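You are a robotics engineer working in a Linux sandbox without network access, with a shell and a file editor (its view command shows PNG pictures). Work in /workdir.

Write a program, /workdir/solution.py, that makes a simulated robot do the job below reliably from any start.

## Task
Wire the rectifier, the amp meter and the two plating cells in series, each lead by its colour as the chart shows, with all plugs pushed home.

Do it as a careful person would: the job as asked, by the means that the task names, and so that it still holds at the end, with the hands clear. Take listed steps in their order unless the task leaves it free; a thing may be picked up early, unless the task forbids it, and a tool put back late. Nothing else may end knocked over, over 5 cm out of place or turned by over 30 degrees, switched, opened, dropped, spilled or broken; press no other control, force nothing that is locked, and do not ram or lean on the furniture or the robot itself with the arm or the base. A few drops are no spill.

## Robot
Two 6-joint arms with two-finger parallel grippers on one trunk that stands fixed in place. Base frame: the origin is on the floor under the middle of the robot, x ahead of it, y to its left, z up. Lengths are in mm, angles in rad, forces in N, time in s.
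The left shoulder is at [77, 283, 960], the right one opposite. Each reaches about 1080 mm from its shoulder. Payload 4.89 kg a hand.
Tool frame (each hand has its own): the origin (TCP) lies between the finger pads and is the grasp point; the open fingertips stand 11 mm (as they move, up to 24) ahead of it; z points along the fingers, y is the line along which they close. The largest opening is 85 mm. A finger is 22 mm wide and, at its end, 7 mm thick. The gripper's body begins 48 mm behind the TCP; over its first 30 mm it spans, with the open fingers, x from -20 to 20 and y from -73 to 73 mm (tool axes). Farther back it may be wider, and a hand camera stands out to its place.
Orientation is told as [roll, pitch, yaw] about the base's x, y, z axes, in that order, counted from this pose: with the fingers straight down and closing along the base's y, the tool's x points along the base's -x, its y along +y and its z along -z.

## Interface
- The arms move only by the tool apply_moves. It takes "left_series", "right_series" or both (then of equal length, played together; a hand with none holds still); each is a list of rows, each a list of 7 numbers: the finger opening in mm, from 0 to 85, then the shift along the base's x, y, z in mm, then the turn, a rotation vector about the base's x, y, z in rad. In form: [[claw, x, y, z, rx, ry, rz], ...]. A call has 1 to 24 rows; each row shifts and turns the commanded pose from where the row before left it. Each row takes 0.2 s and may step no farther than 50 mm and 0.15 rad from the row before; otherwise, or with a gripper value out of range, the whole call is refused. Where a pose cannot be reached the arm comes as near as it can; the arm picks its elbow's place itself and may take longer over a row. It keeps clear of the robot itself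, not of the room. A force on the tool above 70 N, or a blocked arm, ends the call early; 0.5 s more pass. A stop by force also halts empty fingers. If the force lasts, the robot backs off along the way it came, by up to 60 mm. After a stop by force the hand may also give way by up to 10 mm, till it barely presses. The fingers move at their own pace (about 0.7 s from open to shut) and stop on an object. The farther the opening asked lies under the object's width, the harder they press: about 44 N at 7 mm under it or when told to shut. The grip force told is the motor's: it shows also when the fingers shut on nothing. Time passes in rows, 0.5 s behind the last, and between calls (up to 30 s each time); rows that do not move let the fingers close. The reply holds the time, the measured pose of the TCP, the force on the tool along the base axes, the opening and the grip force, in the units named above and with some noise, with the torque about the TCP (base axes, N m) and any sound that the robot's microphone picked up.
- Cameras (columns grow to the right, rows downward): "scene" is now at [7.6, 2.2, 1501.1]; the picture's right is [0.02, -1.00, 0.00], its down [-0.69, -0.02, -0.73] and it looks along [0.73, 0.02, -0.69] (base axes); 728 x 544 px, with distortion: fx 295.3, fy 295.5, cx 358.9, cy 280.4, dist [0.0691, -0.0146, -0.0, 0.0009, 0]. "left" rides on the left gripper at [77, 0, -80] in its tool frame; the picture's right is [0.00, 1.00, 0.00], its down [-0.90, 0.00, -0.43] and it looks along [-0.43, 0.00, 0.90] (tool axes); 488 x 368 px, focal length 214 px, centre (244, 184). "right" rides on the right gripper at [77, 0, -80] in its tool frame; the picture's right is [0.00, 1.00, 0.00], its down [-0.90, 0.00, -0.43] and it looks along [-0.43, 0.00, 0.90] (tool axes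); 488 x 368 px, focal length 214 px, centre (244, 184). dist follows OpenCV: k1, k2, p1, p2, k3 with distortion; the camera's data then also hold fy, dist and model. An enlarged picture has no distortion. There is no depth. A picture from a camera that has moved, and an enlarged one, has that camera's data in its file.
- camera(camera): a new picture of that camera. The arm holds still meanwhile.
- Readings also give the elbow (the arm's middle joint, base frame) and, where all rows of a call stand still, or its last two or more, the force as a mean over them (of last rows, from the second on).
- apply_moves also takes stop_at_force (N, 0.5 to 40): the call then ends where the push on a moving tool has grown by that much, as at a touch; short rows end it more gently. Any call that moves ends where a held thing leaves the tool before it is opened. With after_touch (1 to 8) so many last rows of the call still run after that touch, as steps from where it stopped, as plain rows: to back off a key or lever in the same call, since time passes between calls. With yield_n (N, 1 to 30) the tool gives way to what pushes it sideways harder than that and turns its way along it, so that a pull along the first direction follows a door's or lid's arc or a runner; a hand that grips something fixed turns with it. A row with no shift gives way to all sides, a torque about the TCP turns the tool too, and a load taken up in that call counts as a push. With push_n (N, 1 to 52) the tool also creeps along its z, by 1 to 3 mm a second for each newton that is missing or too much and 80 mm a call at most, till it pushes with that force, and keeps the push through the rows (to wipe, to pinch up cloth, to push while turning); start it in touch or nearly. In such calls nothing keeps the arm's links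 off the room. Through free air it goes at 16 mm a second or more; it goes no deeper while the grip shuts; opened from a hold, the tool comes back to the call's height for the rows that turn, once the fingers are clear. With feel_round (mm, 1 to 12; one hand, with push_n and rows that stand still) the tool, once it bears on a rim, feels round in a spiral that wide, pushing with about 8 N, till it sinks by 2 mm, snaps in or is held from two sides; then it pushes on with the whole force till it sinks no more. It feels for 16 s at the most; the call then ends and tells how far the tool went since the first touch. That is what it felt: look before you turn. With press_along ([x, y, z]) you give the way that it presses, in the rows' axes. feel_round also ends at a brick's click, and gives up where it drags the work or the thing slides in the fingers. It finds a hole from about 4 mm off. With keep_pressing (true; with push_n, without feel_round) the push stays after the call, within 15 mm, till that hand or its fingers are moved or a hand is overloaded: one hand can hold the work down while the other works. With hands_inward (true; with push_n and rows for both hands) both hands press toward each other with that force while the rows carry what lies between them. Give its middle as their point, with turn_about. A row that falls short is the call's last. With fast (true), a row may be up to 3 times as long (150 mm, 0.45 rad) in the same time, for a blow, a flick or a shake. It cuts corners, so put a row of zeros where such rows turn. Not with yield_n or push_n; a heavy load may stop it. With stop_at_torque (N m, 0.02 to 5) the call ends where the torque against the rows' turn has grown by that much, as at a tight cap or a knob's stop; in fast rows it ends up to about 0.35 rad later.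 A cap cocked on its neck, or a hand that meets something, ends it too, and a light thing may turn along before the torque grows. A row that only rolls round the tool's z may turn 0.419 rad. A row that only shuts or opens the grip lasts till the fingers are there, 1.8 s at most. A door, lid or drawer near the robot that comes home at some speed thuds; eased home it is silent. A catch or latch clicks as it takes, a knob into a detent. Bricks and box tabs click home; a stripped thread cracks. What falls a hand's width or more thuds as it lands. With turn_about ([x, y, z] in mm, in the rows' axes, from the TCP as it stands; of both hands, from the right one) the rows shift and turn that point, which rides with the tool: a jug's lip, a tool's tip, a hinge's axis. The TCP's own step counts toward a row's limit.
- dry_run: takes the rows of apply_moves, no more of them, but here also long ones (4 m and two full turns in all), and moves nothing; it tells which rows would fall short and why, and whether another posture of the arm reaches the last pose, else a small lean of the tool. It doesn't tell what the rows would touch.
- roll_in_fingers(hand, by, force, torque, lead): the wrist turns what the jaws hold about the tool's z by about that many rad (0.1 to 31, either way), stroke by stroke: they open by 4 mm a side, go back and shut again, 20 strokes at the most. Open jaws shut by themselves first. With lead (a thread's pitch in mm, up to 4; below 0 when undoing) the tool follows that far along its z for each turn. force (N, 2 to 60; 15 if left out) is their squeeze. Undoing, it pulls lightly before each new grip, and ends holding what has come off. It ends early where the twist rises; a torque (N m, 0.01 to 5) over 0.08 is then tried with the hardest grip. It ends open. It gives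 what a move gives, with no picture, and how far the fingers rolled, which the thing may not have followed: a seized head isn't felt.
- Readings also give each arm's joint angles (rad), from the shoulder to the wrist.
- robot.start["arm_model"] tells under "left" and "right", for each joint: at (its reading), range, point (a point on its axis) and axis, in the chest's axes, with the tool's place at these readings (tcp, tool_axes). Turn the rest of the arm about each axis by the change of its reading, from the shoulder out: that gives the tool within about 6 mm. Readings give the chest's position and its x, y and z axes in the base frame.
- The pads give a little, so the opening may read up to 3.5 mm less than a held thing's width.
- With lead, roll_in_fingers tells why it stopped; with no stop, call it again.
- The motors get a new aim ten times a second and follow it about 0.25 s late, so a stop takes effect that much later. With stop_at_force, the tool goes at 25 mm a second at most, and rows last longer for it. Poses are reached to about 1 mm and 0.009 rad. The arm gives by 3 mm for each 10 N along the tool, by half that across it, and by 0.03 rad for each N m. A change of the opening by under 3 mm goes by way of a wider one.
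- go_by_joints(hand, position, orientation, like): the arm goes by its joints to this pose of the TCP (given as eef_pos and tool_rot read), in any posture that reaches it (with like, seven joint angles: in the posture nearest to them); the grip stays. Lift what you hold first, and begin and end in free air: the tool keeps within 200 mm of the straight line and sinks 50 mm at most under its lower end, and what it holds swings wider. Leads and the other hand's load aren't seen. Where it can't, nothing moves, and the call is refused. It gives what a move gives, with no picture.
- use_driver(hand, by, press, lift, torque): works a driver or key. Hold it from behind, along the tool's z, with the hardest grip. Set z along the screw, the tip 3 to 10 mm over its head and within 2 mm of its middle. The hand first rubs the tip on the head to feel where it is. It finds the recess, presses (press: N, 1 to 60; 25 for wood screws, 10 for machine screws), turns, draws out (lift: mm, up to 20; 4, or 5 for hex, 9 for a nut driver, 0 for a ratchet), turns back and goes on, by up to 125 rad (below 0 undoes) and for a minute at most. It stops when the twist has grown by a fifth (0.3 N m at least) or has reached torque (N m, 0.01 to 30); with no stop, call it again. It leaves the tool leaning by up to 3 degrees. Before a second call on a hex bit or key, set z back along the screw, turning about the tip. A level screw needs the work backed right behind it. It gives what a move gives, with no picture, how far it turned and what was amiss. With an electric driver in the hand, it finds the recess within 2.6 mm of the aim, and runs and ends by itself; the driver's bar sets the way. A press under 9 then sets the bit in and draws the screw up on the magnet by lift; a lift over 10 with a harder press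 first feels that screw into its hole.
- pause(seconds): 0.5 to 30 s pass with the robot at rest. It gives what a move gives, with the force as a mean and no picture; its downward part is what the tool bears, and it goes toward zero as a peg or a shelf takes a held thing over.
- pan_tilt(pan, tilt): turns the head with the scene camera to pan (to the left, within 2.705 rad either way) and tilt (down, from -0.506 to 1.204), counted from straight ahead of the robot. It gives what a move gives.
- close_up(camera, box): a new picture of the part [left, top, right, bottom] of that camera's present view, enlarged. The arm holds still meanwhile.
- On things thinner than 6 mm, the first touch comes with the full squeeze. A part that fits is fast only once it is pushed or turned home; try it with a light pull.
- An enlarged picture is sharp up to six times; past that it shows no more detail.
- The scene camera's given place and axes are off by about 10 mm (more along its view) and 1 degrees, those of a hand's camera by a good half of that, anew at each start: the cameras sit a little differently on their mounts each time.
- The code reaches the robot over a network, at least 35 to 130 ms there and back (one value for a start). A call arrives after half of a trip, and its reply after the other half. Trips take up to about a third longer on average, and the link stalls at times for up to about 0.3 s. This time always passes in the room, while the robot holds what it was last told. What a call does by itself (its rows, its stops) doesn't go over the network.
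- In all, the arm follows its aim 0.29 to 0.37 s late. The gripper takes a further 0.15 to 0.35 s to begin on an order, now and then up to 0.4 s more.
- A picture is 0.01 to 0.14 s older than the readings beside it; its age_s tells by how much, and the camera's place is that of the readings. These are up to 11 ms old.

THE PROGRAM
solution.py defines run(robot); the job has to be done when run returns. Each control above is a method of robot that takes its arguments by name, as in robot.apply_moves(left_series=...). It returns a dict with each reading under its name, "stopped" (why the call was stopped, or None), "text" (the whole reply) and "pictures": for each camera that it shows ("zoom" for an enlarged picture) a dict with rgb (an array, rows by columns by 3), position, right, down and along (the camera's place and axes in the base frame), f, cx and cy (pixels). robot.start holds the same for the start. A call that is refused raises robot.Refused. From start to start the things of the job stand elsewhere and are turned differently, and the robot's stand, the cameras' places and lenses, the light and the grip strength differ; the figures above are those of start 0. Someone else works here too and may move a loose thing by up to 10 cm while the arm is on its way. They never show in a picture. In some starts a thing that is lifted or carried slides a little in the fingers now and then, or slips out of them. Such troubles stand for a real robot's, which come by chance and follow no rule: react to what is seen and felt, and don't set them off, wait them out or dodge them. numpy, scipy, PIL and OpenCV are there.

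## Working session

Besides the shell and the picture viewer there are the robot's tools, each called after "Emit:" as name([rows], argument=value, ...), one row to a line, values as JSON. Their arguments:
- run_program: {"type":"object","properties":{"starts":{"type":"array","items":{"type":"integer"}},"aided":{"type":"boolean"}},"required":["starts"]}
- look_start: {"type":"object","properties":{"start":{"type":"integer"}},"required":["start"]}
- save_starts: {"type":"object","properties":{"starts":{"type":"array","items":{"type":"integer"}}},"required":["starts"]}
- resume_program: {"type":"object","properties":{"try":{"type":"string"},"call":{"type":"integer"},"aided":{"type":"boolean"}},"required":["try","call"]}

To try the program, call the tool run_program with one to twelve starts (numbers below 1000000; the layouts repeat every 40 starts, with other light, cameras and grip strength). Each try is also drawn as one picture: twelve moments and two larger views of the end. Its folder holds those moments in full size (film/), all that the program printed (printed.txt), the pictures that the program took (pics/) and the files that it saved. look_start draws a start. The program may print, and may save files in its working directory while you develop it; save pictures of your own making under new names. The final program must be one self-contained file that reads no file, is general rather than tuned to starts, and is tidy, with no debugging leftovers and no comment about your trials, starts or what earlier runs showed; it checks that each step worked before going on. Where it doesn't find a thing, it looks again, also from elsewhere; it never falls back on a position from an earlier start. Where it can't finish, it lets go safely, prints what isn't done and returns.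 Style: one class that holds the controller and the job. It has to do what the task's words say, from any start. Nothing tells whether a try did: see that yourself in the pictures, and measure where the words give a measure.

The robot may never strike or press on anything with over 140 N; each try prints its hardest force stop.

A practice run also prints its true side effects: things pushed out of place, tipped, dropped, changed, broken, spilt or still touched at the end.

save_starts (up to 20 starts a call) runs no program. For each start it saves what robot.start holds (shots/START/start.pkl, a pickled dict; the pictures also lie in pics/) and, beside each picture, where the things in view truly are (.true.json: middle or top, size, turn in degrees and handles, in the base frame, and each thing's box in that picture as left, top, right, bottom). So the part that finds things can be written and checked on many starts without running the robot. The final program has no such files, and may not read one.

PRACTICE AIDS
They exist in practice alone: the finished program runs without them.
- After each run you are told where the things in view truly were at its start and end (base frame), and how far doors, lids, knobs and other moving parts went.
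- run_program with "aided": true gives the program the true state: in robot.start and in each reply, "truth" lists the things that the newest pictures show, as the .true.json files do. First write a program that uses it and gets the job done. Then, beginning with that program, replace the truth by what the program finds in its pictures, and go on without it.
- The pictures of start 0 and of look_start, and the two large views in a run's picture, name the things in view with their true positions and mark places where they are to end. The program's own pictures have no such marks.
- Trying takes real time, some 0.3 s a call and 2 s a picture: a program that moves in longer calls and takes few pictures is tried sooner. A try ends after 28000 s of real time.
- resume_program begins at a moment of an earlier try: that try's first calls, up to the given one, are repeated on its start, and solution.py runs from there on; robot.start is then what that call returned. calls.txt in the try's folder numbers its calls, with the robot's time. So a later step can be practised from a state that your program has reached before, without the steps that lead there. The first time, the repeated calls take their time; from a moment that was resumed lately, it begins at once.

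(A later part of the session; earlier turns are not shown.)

View /workdir/runs/021_start59/sheet.png

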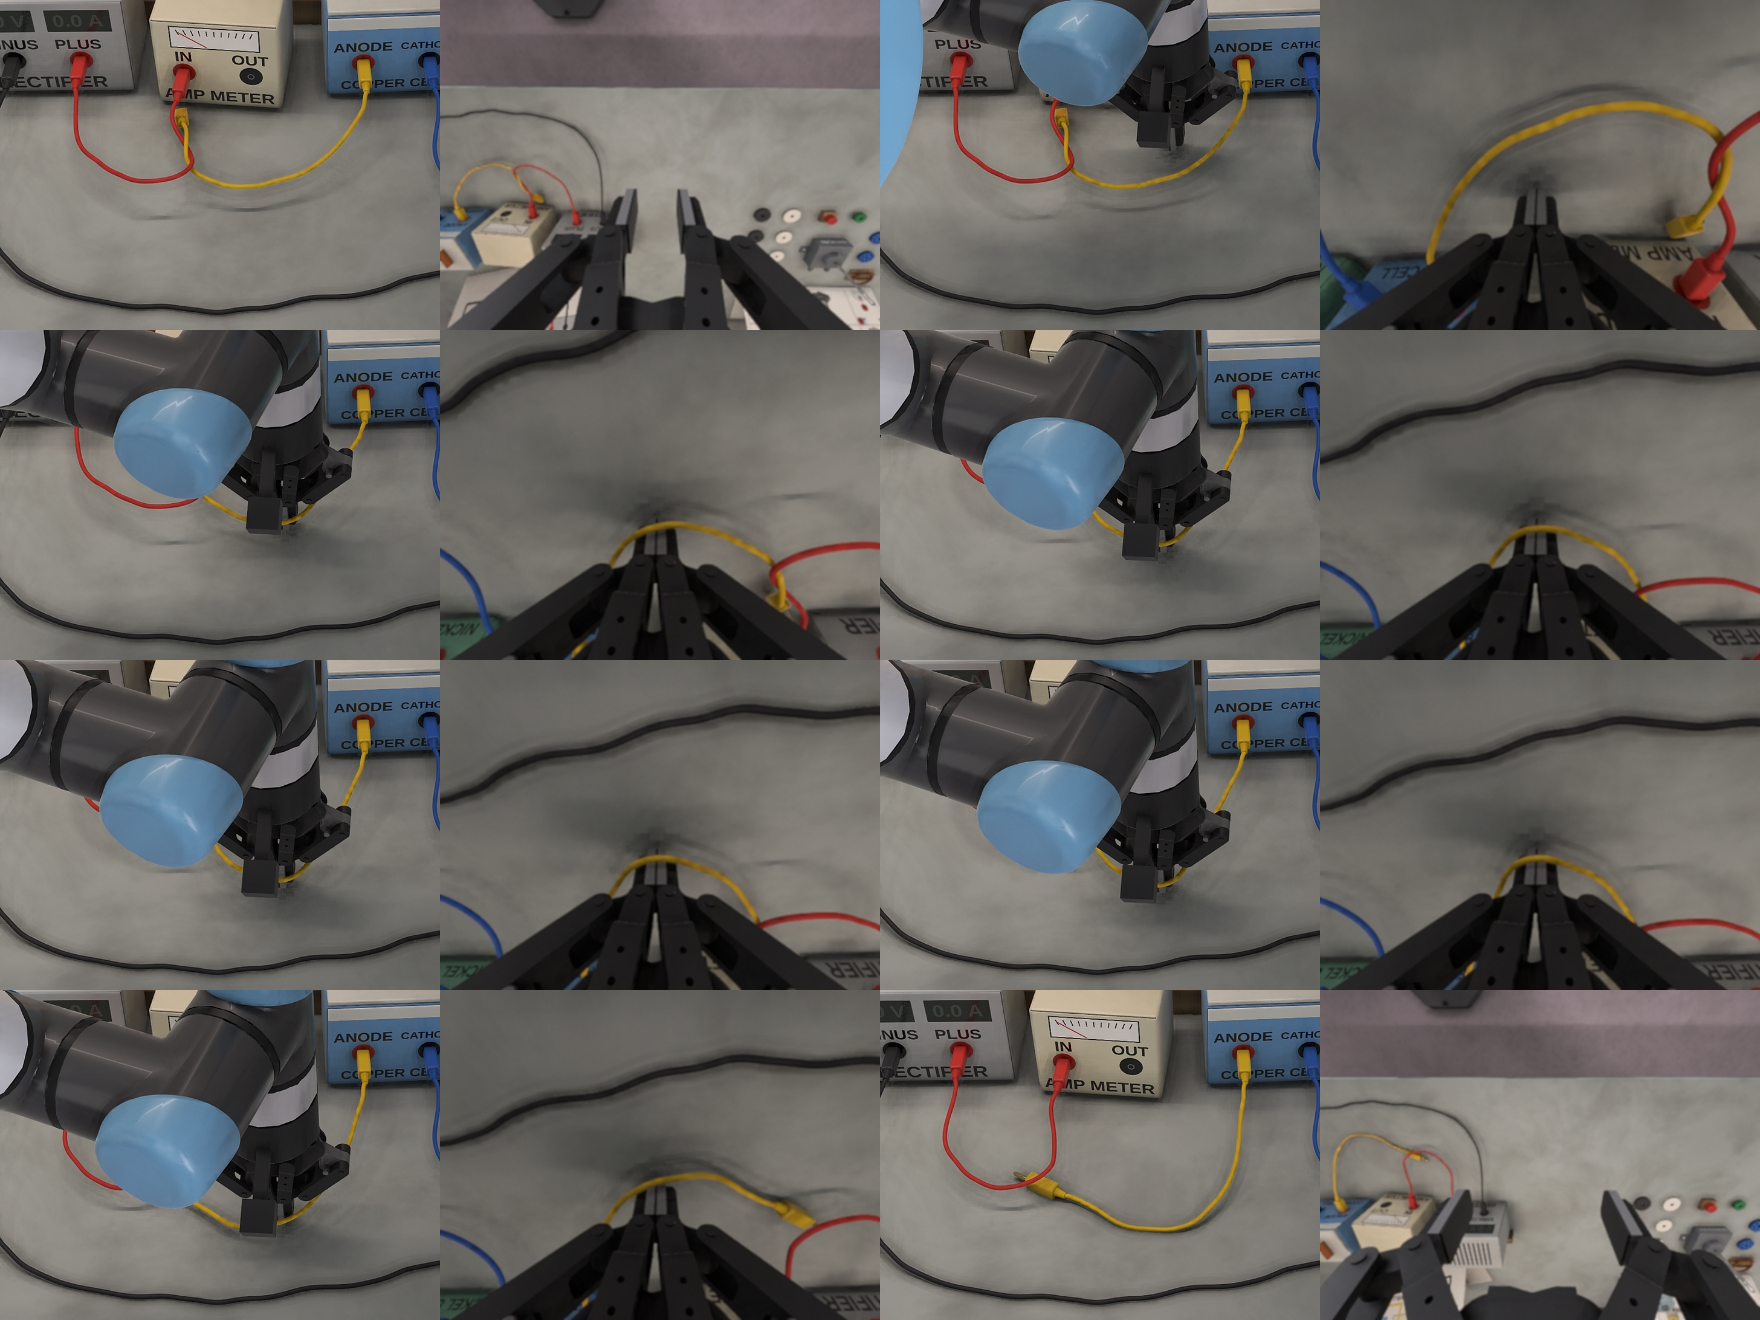

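```bash
cd /workdir; tail -45 runs/021_start59/calls.txt | head -36
```

```text
426 757.3 s close_up
427 760.5 s apply_moves
428 760.6 s close_up
429 762.4 s close_up
430 762.5 s camera
431 762.5 s camera
432 762.6 s camera
433 763.7 s pause
434 763.7 s close_up
435 763.8 s camera
436 767.2 s apply_moves
437 770.2 s apply_moves
438 771.5 s apply_moves
439 775.9 s apply_moves
440 777.0 s pause
441 777.0 s close_up
442 777.1 s camera
443 780.4 s apply_moves
444 781.5 s pause
445 781.5 s close_up
446 781.6 s camera
447 783.7 s apply_moves
448 784.8 s pause
449 784.8 s close_up
450 784.9 s camera
451 786.2 s apply_moves
452 787.3 s pause
453 787.3 s close_up
454 787.4 s camera
455 788.7 s apply_moves
456 789.8 s pause
457 789.8 s close_up
458 789.9 s camera
459 791.2 s apply_moves
460 792.2 s pause
461 792.3 s close_up
```

```bash
cd /workdir; wc dev/core.py; ls dev runs | head -100
```

```text
 1414  8681 71849 dev/core.py
dev:
ba0.py
base.py
chk.py
core.py
core_v1.py
core_v2.py
core_v3.py
e1.py
e_close.py
e_find.py
e_held.py
e_plugs.py
e_seat.py
e_seat2.py
e_tune.py
e_tune2.py
ed.py
g.png
grid.py
lay.py
lib.py
log_tail.py
m0.png
m1.png
m2.png
mk.sh
mkres.py
mont.py
plug0.py
plugs_part.py
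show.py
splay.py
t_collect.py
t_hook.py
t_lift.py
t_seat.py
x.py

runs:
002_start1
003_start0
004_start8
005_start0
006_start0
007_start0
008_start1
008_start10
008_start13
008_start17
008_start3
008_start6
009_start0
009_start1
010_start1
010_start10
010_start3
010_start6
011_start1
012_start0
012_start1
012_start2
012_start4
012_start5
012_start6
013_start10
013_start11
013_start12
013_start3
013_start7
013_start8
013_start9
014_start12
015_start41
015_start43
015_start47
015_start51
015_start52
015_start58
016_start41
017_start13
017_start14
017_start15
017_start16
017_start87
017_start92
018_start121
018_start123
018_start126
018_start128
018_start130
018_start131
018_start132
018_start17
018_start18
018_start19
019_start40
019_start42
019_start44
019_start45
```

```bash
cd /workdir; sed -n 1,420p dev/core.py
```

```text
"""Wire the rectifier, the amp meter and the two plating cells in series.

Lengths are in mm, angles in rad, forces in N.  A "view" is a picture with its
camera's data; a plug's pose is the middle of its body and its axes (the columns
are: along the pin, to the left, up).
"""
from collections import Counter

import cv2
import numpy as np
from scipy.optimize import least_squares
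from scipy.spatial.transform import Rotation

UP = np.array([0.0, 0.0, 1.0])
LEFT, RIGHT = 1, -1

# The chart: the two sockets, as (box, side of its face), that each lead joins.
CHART = {
    "red": (("rectifier", RIGHT), ("amp meter", LEFT)),         # PLUS - IN
    "yellow": (("amp meter", RIGHT), ("copper cell", LEFT)),    # OUT - ANODE
    "blue": (("copper cell", RIGHT), ("nickel cell", LEFT)),    # CATHODE - ANODE
    "black": (("rectifier", LEFT), ("nickel cell", RIGHT)),     # MINUS - CATHODE
}
# Each box: width, height, side of its red socket, tint of its face (log R/G, log B/G).
BOXES = {
    "rectifier": (160, 118, RIGHT, (-0.01, -0.01)),
    "amp meter": (120, 108, LEFT, (0.04, -0.15)),
    "copper cell": (135, 123, LEFT, (-0.31, 0.21)),
    "nickel cell": (135, 123, LEFT, (-0.33, -0.17)),
}
BOX_DEPTH = 100
BENCH_HEIGHT = 740.0            # nominal; measured before any grasp
SOCKET_HEIGHT = 45.5            # over the bench
SOCKET_OFFSET = 32.0            # from the middle of the face
SOCKET_RADIUS = 11.0

PLUG_HALF = 6.0                 # half the width of the square body
PLUG_FRONT = 14.0               # from the middle of the body to its ends
PLUG_TIP = 31.0                 # from the middle of the body to the tip of the pin
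PLUG_SEAT = 15.3                # from the middle of the body to the face, when it is home
PLUG_DIAGONAL = 16.9
EDGE_BIAS = 0.35                # pixels by which a plug's edges seem to lie too far in

GRASP_TILT = 0.35               # the hand leans back from the boxes by this much
GRASP_REACH = np.array([-0.5, 0.0, 23.5])   # where a held plug sits, in the tool's axes
GRASP_OPENING = 28.0
TOOL_DOWN = np.diag([-1.0, 1.0, -1.0])
PARK = {"left": (540, 430, 1050), "right": (540, -430, 1050)}
CLEAR_HEIGHT = 175.0            # of the TCP over the bench, to pass over the boxes
TAUT_HEIGHT = 290.0             # a lead that hangs on a finger is taut before the TCP is this high
WIDEST_YAW = 2.0                # of the hand, either way

CARRY_GUARD = 6.0               # a box begins to slide at a little more than this
SNAG_GUARD = 3.0
HOME_PUSH = 15.0
HARDEST_PUSH = 34.0
SEATED_GAP = 2.0                # the most that a plug may seem to stand out when it is home


# ---------------------------------------------------------------- geometry

def ahead(yaw):
    return np.array([np.cos(yaw), np.sin(yaw), 0.0])


def beside(yaw):
    return np.array([-np.sin(yaw), np.cos(yaw), 0.0])


def wrap(angle):
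    return (angle + np.pi) % (2 * np.pi) - np.pi


def beyond_play(vector, play):
    """What is left of a vector when its length is lessened by `play`."""
    return vector * max(1 - play / max(np.linalg.norm(vector), 1e-9), 0)


def turned(vector):
    return Rotation.from_rotvec(vector).as_matrix()


def tool_axes(yaw, tilt, roll=0.0):
    """Axes of a hand that faces `yaw`, its fingers leaning ahead by `tilt`."""
    return Rotation.from_euler("xyz", [roll, -tilt, yaw]).as_matrix() @ TOOL_DOWN


def tool_angles(axes):
    roll, pitch, yaw = Rotation.from_matrix(axes @ TOOL_DOWN).as_euler("xyz")
    return np.array([yaw, -pitch, roll])


def socket_place(face, side):
    return face["middle"] + side * SOCKET_OFFSET * beside(face["yaw"])


# ---------------------------------------------------------------- pictures

def make_view(picture, mount):
    """The picture with its camera's pose corrected by `mount` (shift and turn)."""
    axes = np.array([picture["right"], picture["down"], picture["along"]], float)
    return {"picture": picture, "eye": picture["position"] + mount[:3] @ axes,
            "axes": turned(mount[3:]).T @ axes, "f": picture["f"],
            "centre": np.array([picture["cx"], picture["cy"]]), "layers": {}}


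def project(view, points):
    local = (points - view["eye"]) @ view["axes"].T
    return local[..., :2] / np.maximum(local[..., 2:], 1.0) * view["f"] + view["centre"]


def pixel_size(view, point):
    return float((point - view["eye"]) @ view["axes"][2]) / view["f"]


def layer(view, name):
    """A picture that is high where the named colour is; made of logs, so that
    its steps depend neither on the exposure nor on the colour cast."""
    layers = view["layers"]
    if not layers:
        rgb = cv2.GaussianBlur(view["picture"]["rgb"].astype(np.float32), (0, 0), 0.6)
        red, green, blue = cv2.split(np.log(rgb + 10))
        top = np.maximum(np.maximum(red, green), blue)
        chroma = top - np.minimum(np.minimum(red, green), blue)
        layers.update(red=np.maximum(red - green, 0), yellow=np.maximum(green - blue, 0),
                      blue=np.maximum(blue - green, 0) * 1.4,
                      black=-top - np.maximum(chroma - 0.25, 0),
                      brass=(red + green) / 2 - blue, socket=-green,
                      warm=red - green, cool=blue - green)
    return layers[name]


def sample(view, name, points):
    """The layer's values at these points in space; NaN outside the picture."""
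    pixels = (project(view, points) - 0.5).astype(np.float32).reshape(-1, 2)
    count = len(pixels)
    grid = np.resize(pixels, (count // 1024 + 1, 1024, 2))
    values = cv2.remap(layer(view, name), grid, None, cv2.INTER_LINEAR,
                       borderMode=cv2.BORDER_CONSTANT, borderValue=float("nan"))
    return values.ravel()[:count].reshape(points.shape[:-1])


def without_others(view, colour, points):
    """The view with this colour's layer counted from its usual value at these points, and with the
    leads of other colours painted over by what lies beside them."""
    rises = {name: layer(view, name) - np.nanmedian(sample(view, name, points)) for name in CHART}
    own = np.fmax(rises.pop(colour), -0.1)
    covered = np.any([rise > (0.8 if name == "black" else 0.3) for name, rise in rises.items()], 0)
    clear = cv2.erode((~covered | (own > 0.5)).astype(np.float32), np.ones((3, 3)))
    blur = 2.2 / pixel_size(view, points.reshape(-1, 3).mean(0))
    fill = cv2.GaussianBlur(own * clear, (0, 0), blur) / (cv2.GaussianBlur(clear, (0, 0), blur) + 0.01)
    return dict(view, layers=dict(view["layers"], **{colour: np.where(clear > 0, own, fill)}))


def contrast(view, name, points, normals, gap, clear=0.3):
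    """From -1 to 1: how clearly the layer falls outward across these edge points."""
    fall = sample(view, name, points - gap * normals) - sample(view, name, points + gap * normals)
    return np.tanh(np.nan_to_num(fall) / clear)


def edge_offsets(view, name, points, normals, reach):
    """How far along its normal the steepest fall lies from each point, and its weight."""
    size = pixel_size(view, points.mean(0))
    offsets = np.linspace(-reach, reach, 2 * int(np.clip(2 * reach / size, 4, 30)) + 1)
    line = points[:, None] + offsets[:, None] * normals[:, None]
    gap = max(0.8 * size, 0.2) * normals[:, None]
    fall = np.nan_to_num(sample(view, name, line - gap) - sample(view, name, line + gap))
    rows = np.arange(len(points))
    best = (fall * (1 - 0.4 * (offsets / reach) ** 2)).argmax(1)
    inner = np.clip(best, 1, len(offsets) - 2)
    before, at, after = (fall[rows, inner + k] for k in (-1, 0, 1))
    fine = np.clip((before - after) / np.minimum(2 * (before - 2 * at + after), -1e-6), -1, 1)
    weights = np.clip(at / 0.25, 0, 1) * (best == inner)
    return offsets[inner] + fine * (offsets[1] - offsets[0]), weights


def robust_step(jacobian, offsets, weights, noise, prior, spread):
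    """The change that best explains the offsets, ignoring those that do not agree."""
    step = np.zeros(jacobian.shape[1])
    for scale in (8, 4, 2, 1.5, 1.5):
        trust = weights / (1 + ((offsets - jacobian @ step) / (scale * noise)) ** 2) / noise ** 2
        step = np.linalg.solve(jacobian.T * trust @ jacobian + np.diag(1 / spread ** 2),
                               jacobian.T @ (trust * offsets) + prior / spread ** 2)
    return step


def level_grid(low, high, z, step):
    xs, ys = np.arange(low[0], high[0], step), np.arange(low[1], high[1], step)
    return np.stack(np.broadcast_arrays(xs[:, None], ys[None, :], z), -1).astype(np.float32)


def peaks(score, size, least, count):
    """Indices of the highest local maxima of a map, the highest first."""
    score = score.astype(np.float32)
    tops = np.argwhere((score >= cv2.dilate(score, np.ones((size, size)))) & (score > least))
    found = []
    for top in sorted(tops, key=lambda index: -score[tuple(index)]):
        if all(np.abs(top - other).max() > size // 2 for other in found):
            found.append(top)
        if len(found) == count:
            break
    return [tuple(top) for top in found]


# ---------------------------------------------------------------- sockets

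def spokes(yaw, count, start=0.0, end=2 * np.pi):
    """Directions in a face that looks against `yaw`."""
    angles = start + (end - start) * (np.arange(count) + 0.5) / count
    return np.cos(angles)[:, None] * beside(yaw) + np.sin(angles)[:, None] * UP


def fit_disc(view, centre, yaw):
    """Refine a socket's disc.  Gives its middle, kept at its height, and the share of its
    upper rim that fits (a plug hides the lower one)."""
    normals = spokes(yaw, 48)
    jacobian = np.column_stack([normals @ beside(yaw), normals[:, 2], np.ones(len(normals))])
    noise = max(0.25 * pixel_size(view, centre), 0.12)
    middle, radius = centre.astype(float), SOCKET_RADIUS
    for reach in (3.5, 2.0, 1.2):
        offsets, weights = edge_offsets(view, "socket", middle + radius * normals, normals, reach)
        step = robust_step(jacobian, offsets, weights, noise,
                           np.array([0, 0, SOCKET_RADIUS - radius]), np.array([5, 5, 0.1]))
        middle = middle + step[0] * beside(yaw) + step[1] * UP
        radius += step[2]
    fits = weights * (np.abs(offsets - jacobian @ step) < 2 * noise + 0.15)
    quality = float(0.8 * fits[:24].mean() + 0.2 * fits[24:].mean())
    ray = middle - view["eye"]
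    return view["eye"] + ray * (centre[2] - view["eye"][2]) / ray[2], quality


def find_faces(view, low, high, z, slack):
    """Box faces in an area: a red and a black disc side by side at height z."""
    grid = level_grid(low, high, z, 2.5)
    score = np.zeros(grid.shape[:2], np.float32)
    for normal in spokes(0.0, 16).astype(np.float32):
        score += contrast(view, "socket", grid + SOCKET_RADIUS * normal, normal, 2.8) / 16
    discs = []
    for index in peaks(score, 7, 0.42, 40):
        middle, quality = fit_disc(view, grid[index], 0.0)
        if quality > 0.3:
            discs.append(middle)
    faces = []
    for left in discs:
        for right in discs:
            span = left - right
            if span[1] > 40 and abs(np.linalg.norm(span) - 2 * SOCKET_OFFSET) < slack + 4:
                faces.append(fit_face(view, left, right))
    return [face for face in faces
            if face["quality"] > 0.6 and face["red_side"] and face["misfit"] < slack]


def fit_face(view, left, right):
    for _ in range(2):
        yaw = np.arctan2(right[0] - left[0], left[1] - right[1])
        (left, left_fit), (right, right_fit) = (fit_disc(view, p, yaw) for p in (left, right))
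    yaw = np.arctan2(right[0] - left[0], left[1] - right[1])
    middle = (left + right) / 2
    plain = middle + np.linspace(-15, 15, 7)[:, None] * beside(yaw)
    tint = np.array([np.median(sample(view, name, plain)) for name in ("warm", "cool")])
    rim = 8.7 * spokes(yaw, 9, 0.3, np.pi - 0.3)
    redness = [np.median(sample(view, "warm", disc + rim)) for disc in (left, right)]
    red_side = int(np.sign(redness[0] - redness[1])) if abs(redness[0] - redness[1]) > 0.25 else 0
    return {"middle": middle, "yaw": yaw, "quality": min(left_fit, right_fit), "tint": tint,
            "red_side": red_side, "pixels": project(view, np.array([left, right])),
            "misfit": abs(np.linalg.norm(left - right) - 2 * SOCKET_OFFSET)}


def name_faces(faces, known):
    """Tell the boxes apart by their sockets and tints, and by where they last stood."""
    costs = []
    for number, face in enumerate(faces):
        for name, (_, _, red_side, tint) in BOXES.items():
            cost = np.linalg.norm(face["tint"] - tint)
            if face["red_side"] != red_side or not cost < 0.36:
                continue
            if name in known:
                moved = np.linalg.norm(face["middle"] - known[name]["middle"])
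                if moved > 135:
                    continue
                cost += moved / 300
            costs.append((cost - face["quality"] / 2, name, number))
    named, taken = {}, set()
    for _, name, number in sorted(costs):
        if name not in named and number not in taken:
            named[name] = faces[number]
            taken.add(number)
    return named


def fit_mount(sightings, faces):
    """A camera's error on its mount, from sockets seen in several pictures.

    Gives the mount, the faces as they fit best, and the misfit of each sighting.
    """
    names = sorted({name for _, name, _ in sightings})
    spread = np.array([6, 6, 6, 0.012, 0.012, 0.012])

    def unpack(x):
        return {name: {"middle": np.array([x[7 + 3 * k], x[8 + 3 * k], x[6]]), "yaw": x[9 + 3 * k]}
                for k, name in enumerate(names)}

    def misfit(x):
        placed = unpack(x)
        return np.array([project(make_view(picture, x[:6]),
                                 np.array([socket_place(placed[name], side) for side in (LEFT, RIGHT)]))
                         - pixels for picture, name, pixels in sightings]).reshape(-1, 4)

    start = np.concatenate([np.zeros(6), [faces[names[0]]["middle"][2]]]
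                           + [[*faces[name]["middle"][:2], faces[name]["yaw"]] for name in names])
    fit = least_squares(lambda x: np.append(misfit(x), 0.2 * x[:6] / spread), start,
                        loss="soft_l1", f_scale=0.3, x_scale="jac")
    return fit.x[:6], unpack(fit.x), np.abs(misfit(fit.x)).max(1)


# ---------------------------------------------------------------- plugs

def turned_part(*rings):
    """Corner points of a round part, from (place along the plug, radius) pairs."""
    return np.vstack([x * ahead(0) + radius * spokes(0.0, 16) for x, radius in rings])


def rounded_body(radius):
    signs = np.array([[x, y, z] for x in (-1, 0, 1) for y in (-1, 0, 1) for z in (-1, 0, 1)
                      if x or y or z], float)
    ball = radius * signs / np.linalg.norm(signs, axis=1, keepdims=True)
    corners = signs[np.all(signs != 0, 1)] * (np.array([PLUG_FRONT, PLUG_HALF, PLUG_HALF]) - radius)
    return np.vstack([corner + ball[np.all(ball * corner >= 0, 1)] for corner in corners])


PLUG_PARTS = {
    "body": rounded_body(1.45),
    "sleeve": turned_part((-PLUG_FRONT, 4.3), (-24.6, 2.8)),
    "cable": turned_part((-23.0, 2.2), (-34.0, 2.2)),
    "pin": turned_part((PLUG_FRONT, 2.0), (28.2, 2.0), (29.6, 1.4), (30.2, 0.3)),
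}


def plug_axes(yaw, pitch=0.0, roll=0.0):
    return Rotation.from_euler("xyz", [roll, -pitch, yaw]).as_matrix()


def plug_angles(axes):
    """Yaw, pitch (pin up) and roll; the square body repeats every quarter turn."""
    roll, pitch, yaw = Rotation.from_matrix(axes).as_euler("xyz")
    return yaw, -pitch, wrap(4 * roll) / 4


def resting_height(roll, pitch=0.0):
    """The height of a lying plug's middle; steeply pitched, it rests on its pin."""
    half = (PLUG_HALF - 1) * (abs(np.cos(roll)) + abs(np.sin(roll))) + 1
    return max(half * np.cos(pitch) + (PLUG_FRONT - 1) * abs(np.sin(pitch)), 1 - (PLUG_TIP - 1) * np.sin(pitch))


def alike(plug, other, within):
    """Whether two sightings put a plug in about the same pose."""
    return (np.linalg.norm(plug["centre"] - other["centre"]) < within
            and plug["axes"][:, 0] @ other["axes"][:, 0] > 0.8)


def outline(view, centre, axes, spacing):
    """Points on a plug's silhouette, their outward normals, and whether each is on the pin."""
    rims = {}
    for part, corners in PLUG_PARTS.items():
        points = centre + corners @ axes.T
        pixels = project(view, points).astype(np.float32)
        order = cv2.convexHull(pixels, returnPoints=False).ravel()
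        rims[part] = points[order], pixels[order]
    size = pixel_size(view, centre)
    found = []
    for part in ("body", "sleeve", "pin"):
        points, pixels = rims[part]
        spans = np.roll(points, -1, 0) - points
        ends = np.cumsum(np.linalg.norm(np.roll(pixels, -1, 0) - pixels, axis=1)) * size
        starts = np.append(0, ends[:-1])
        marks = np.arange(spacing / 2, ends[-1], spacing)
        edge = np.searchsorted(ends, marks)
        along = points[edge] + spans[edge] * ((marks - starts[edge]) / (ends - starts)[edge])[:, None]
        normals = np.cross(spans[edge], along - view["eye"])
        normals /= np.linalg.norm(normals, axis=1, keepdims=True)
        normals *= np.sign(np.sum(normals * (along - points.mean(0)), 1))[:, None]
        outside = project(view, along + 0.7 * normals)
        free = np.all([beyond(rims[other][1], outside) for other in rims if other != part], 0)
        found.append((along[free], normals[free], np.full(free.sum(), part == "pin")))
    return tuple(np.concatenate(column) for column in zip(*found))


def beyond(hull, pixels):
    """Which of the pixels lie outside a convex outline (as cv2.convexHull orders it)."""
    spans = np.roll(hull, -1, 0) - hull
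    to = pixels[..., None, :] - hull
    return (spans[:, 0] * to[..., 1] - spans[:, 1] * to[..., 0]).min(-1) < 0


def plug_score(view, colour, points, normals, on_pin, gap, full=0.75):
    """From 0 to 1: how well an outline (or each of a stack of them) lies on a plug
    whose colour stands out by `full`."""
    body = contrast(view, colour, points[..., ~on_pin, :], normals[~on_pin], gap, 0.4 * full).mean(-1)
    if not on_pin.any():
        return 0.9 * body
    return 0.8 * body + 0.2 * contrast(view, "brass", points[..., on_pin, :], normals[on_pin], gap).mean(-1)


def fit_plug(view, colour, centre, axes, expect, reaches, keep=None):
    """Refine a plug's pose on its outline.

    `expect(centre, axes)` gives six directions of change (shift and turn, as columns),
    how far along each the likely pose lies, and how firmly.  `keep` picks outline points.
    Gives the pose and, from 0 to 1, how well each point of the outline fits.
    """
    for reach in reaches:
        size = pixel_size(view, centre)
        noise = 0.25 * size + 0.1
        points, normals, on_pin = outline(view, centre, axes, max(size, 0.4))
        used = np.ones(len(points), bool) if keep is None else keep(points, normals, on_pin)
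        rows = []
        for name, part in ((colour, used & ~on_pin), ("brass", used & on_pin)):
            if part.any():
                at, out = points[part], normals[part]
                offsets, weights = edge_offsets(view, name, at, out, max(reach, 2 * size))
```

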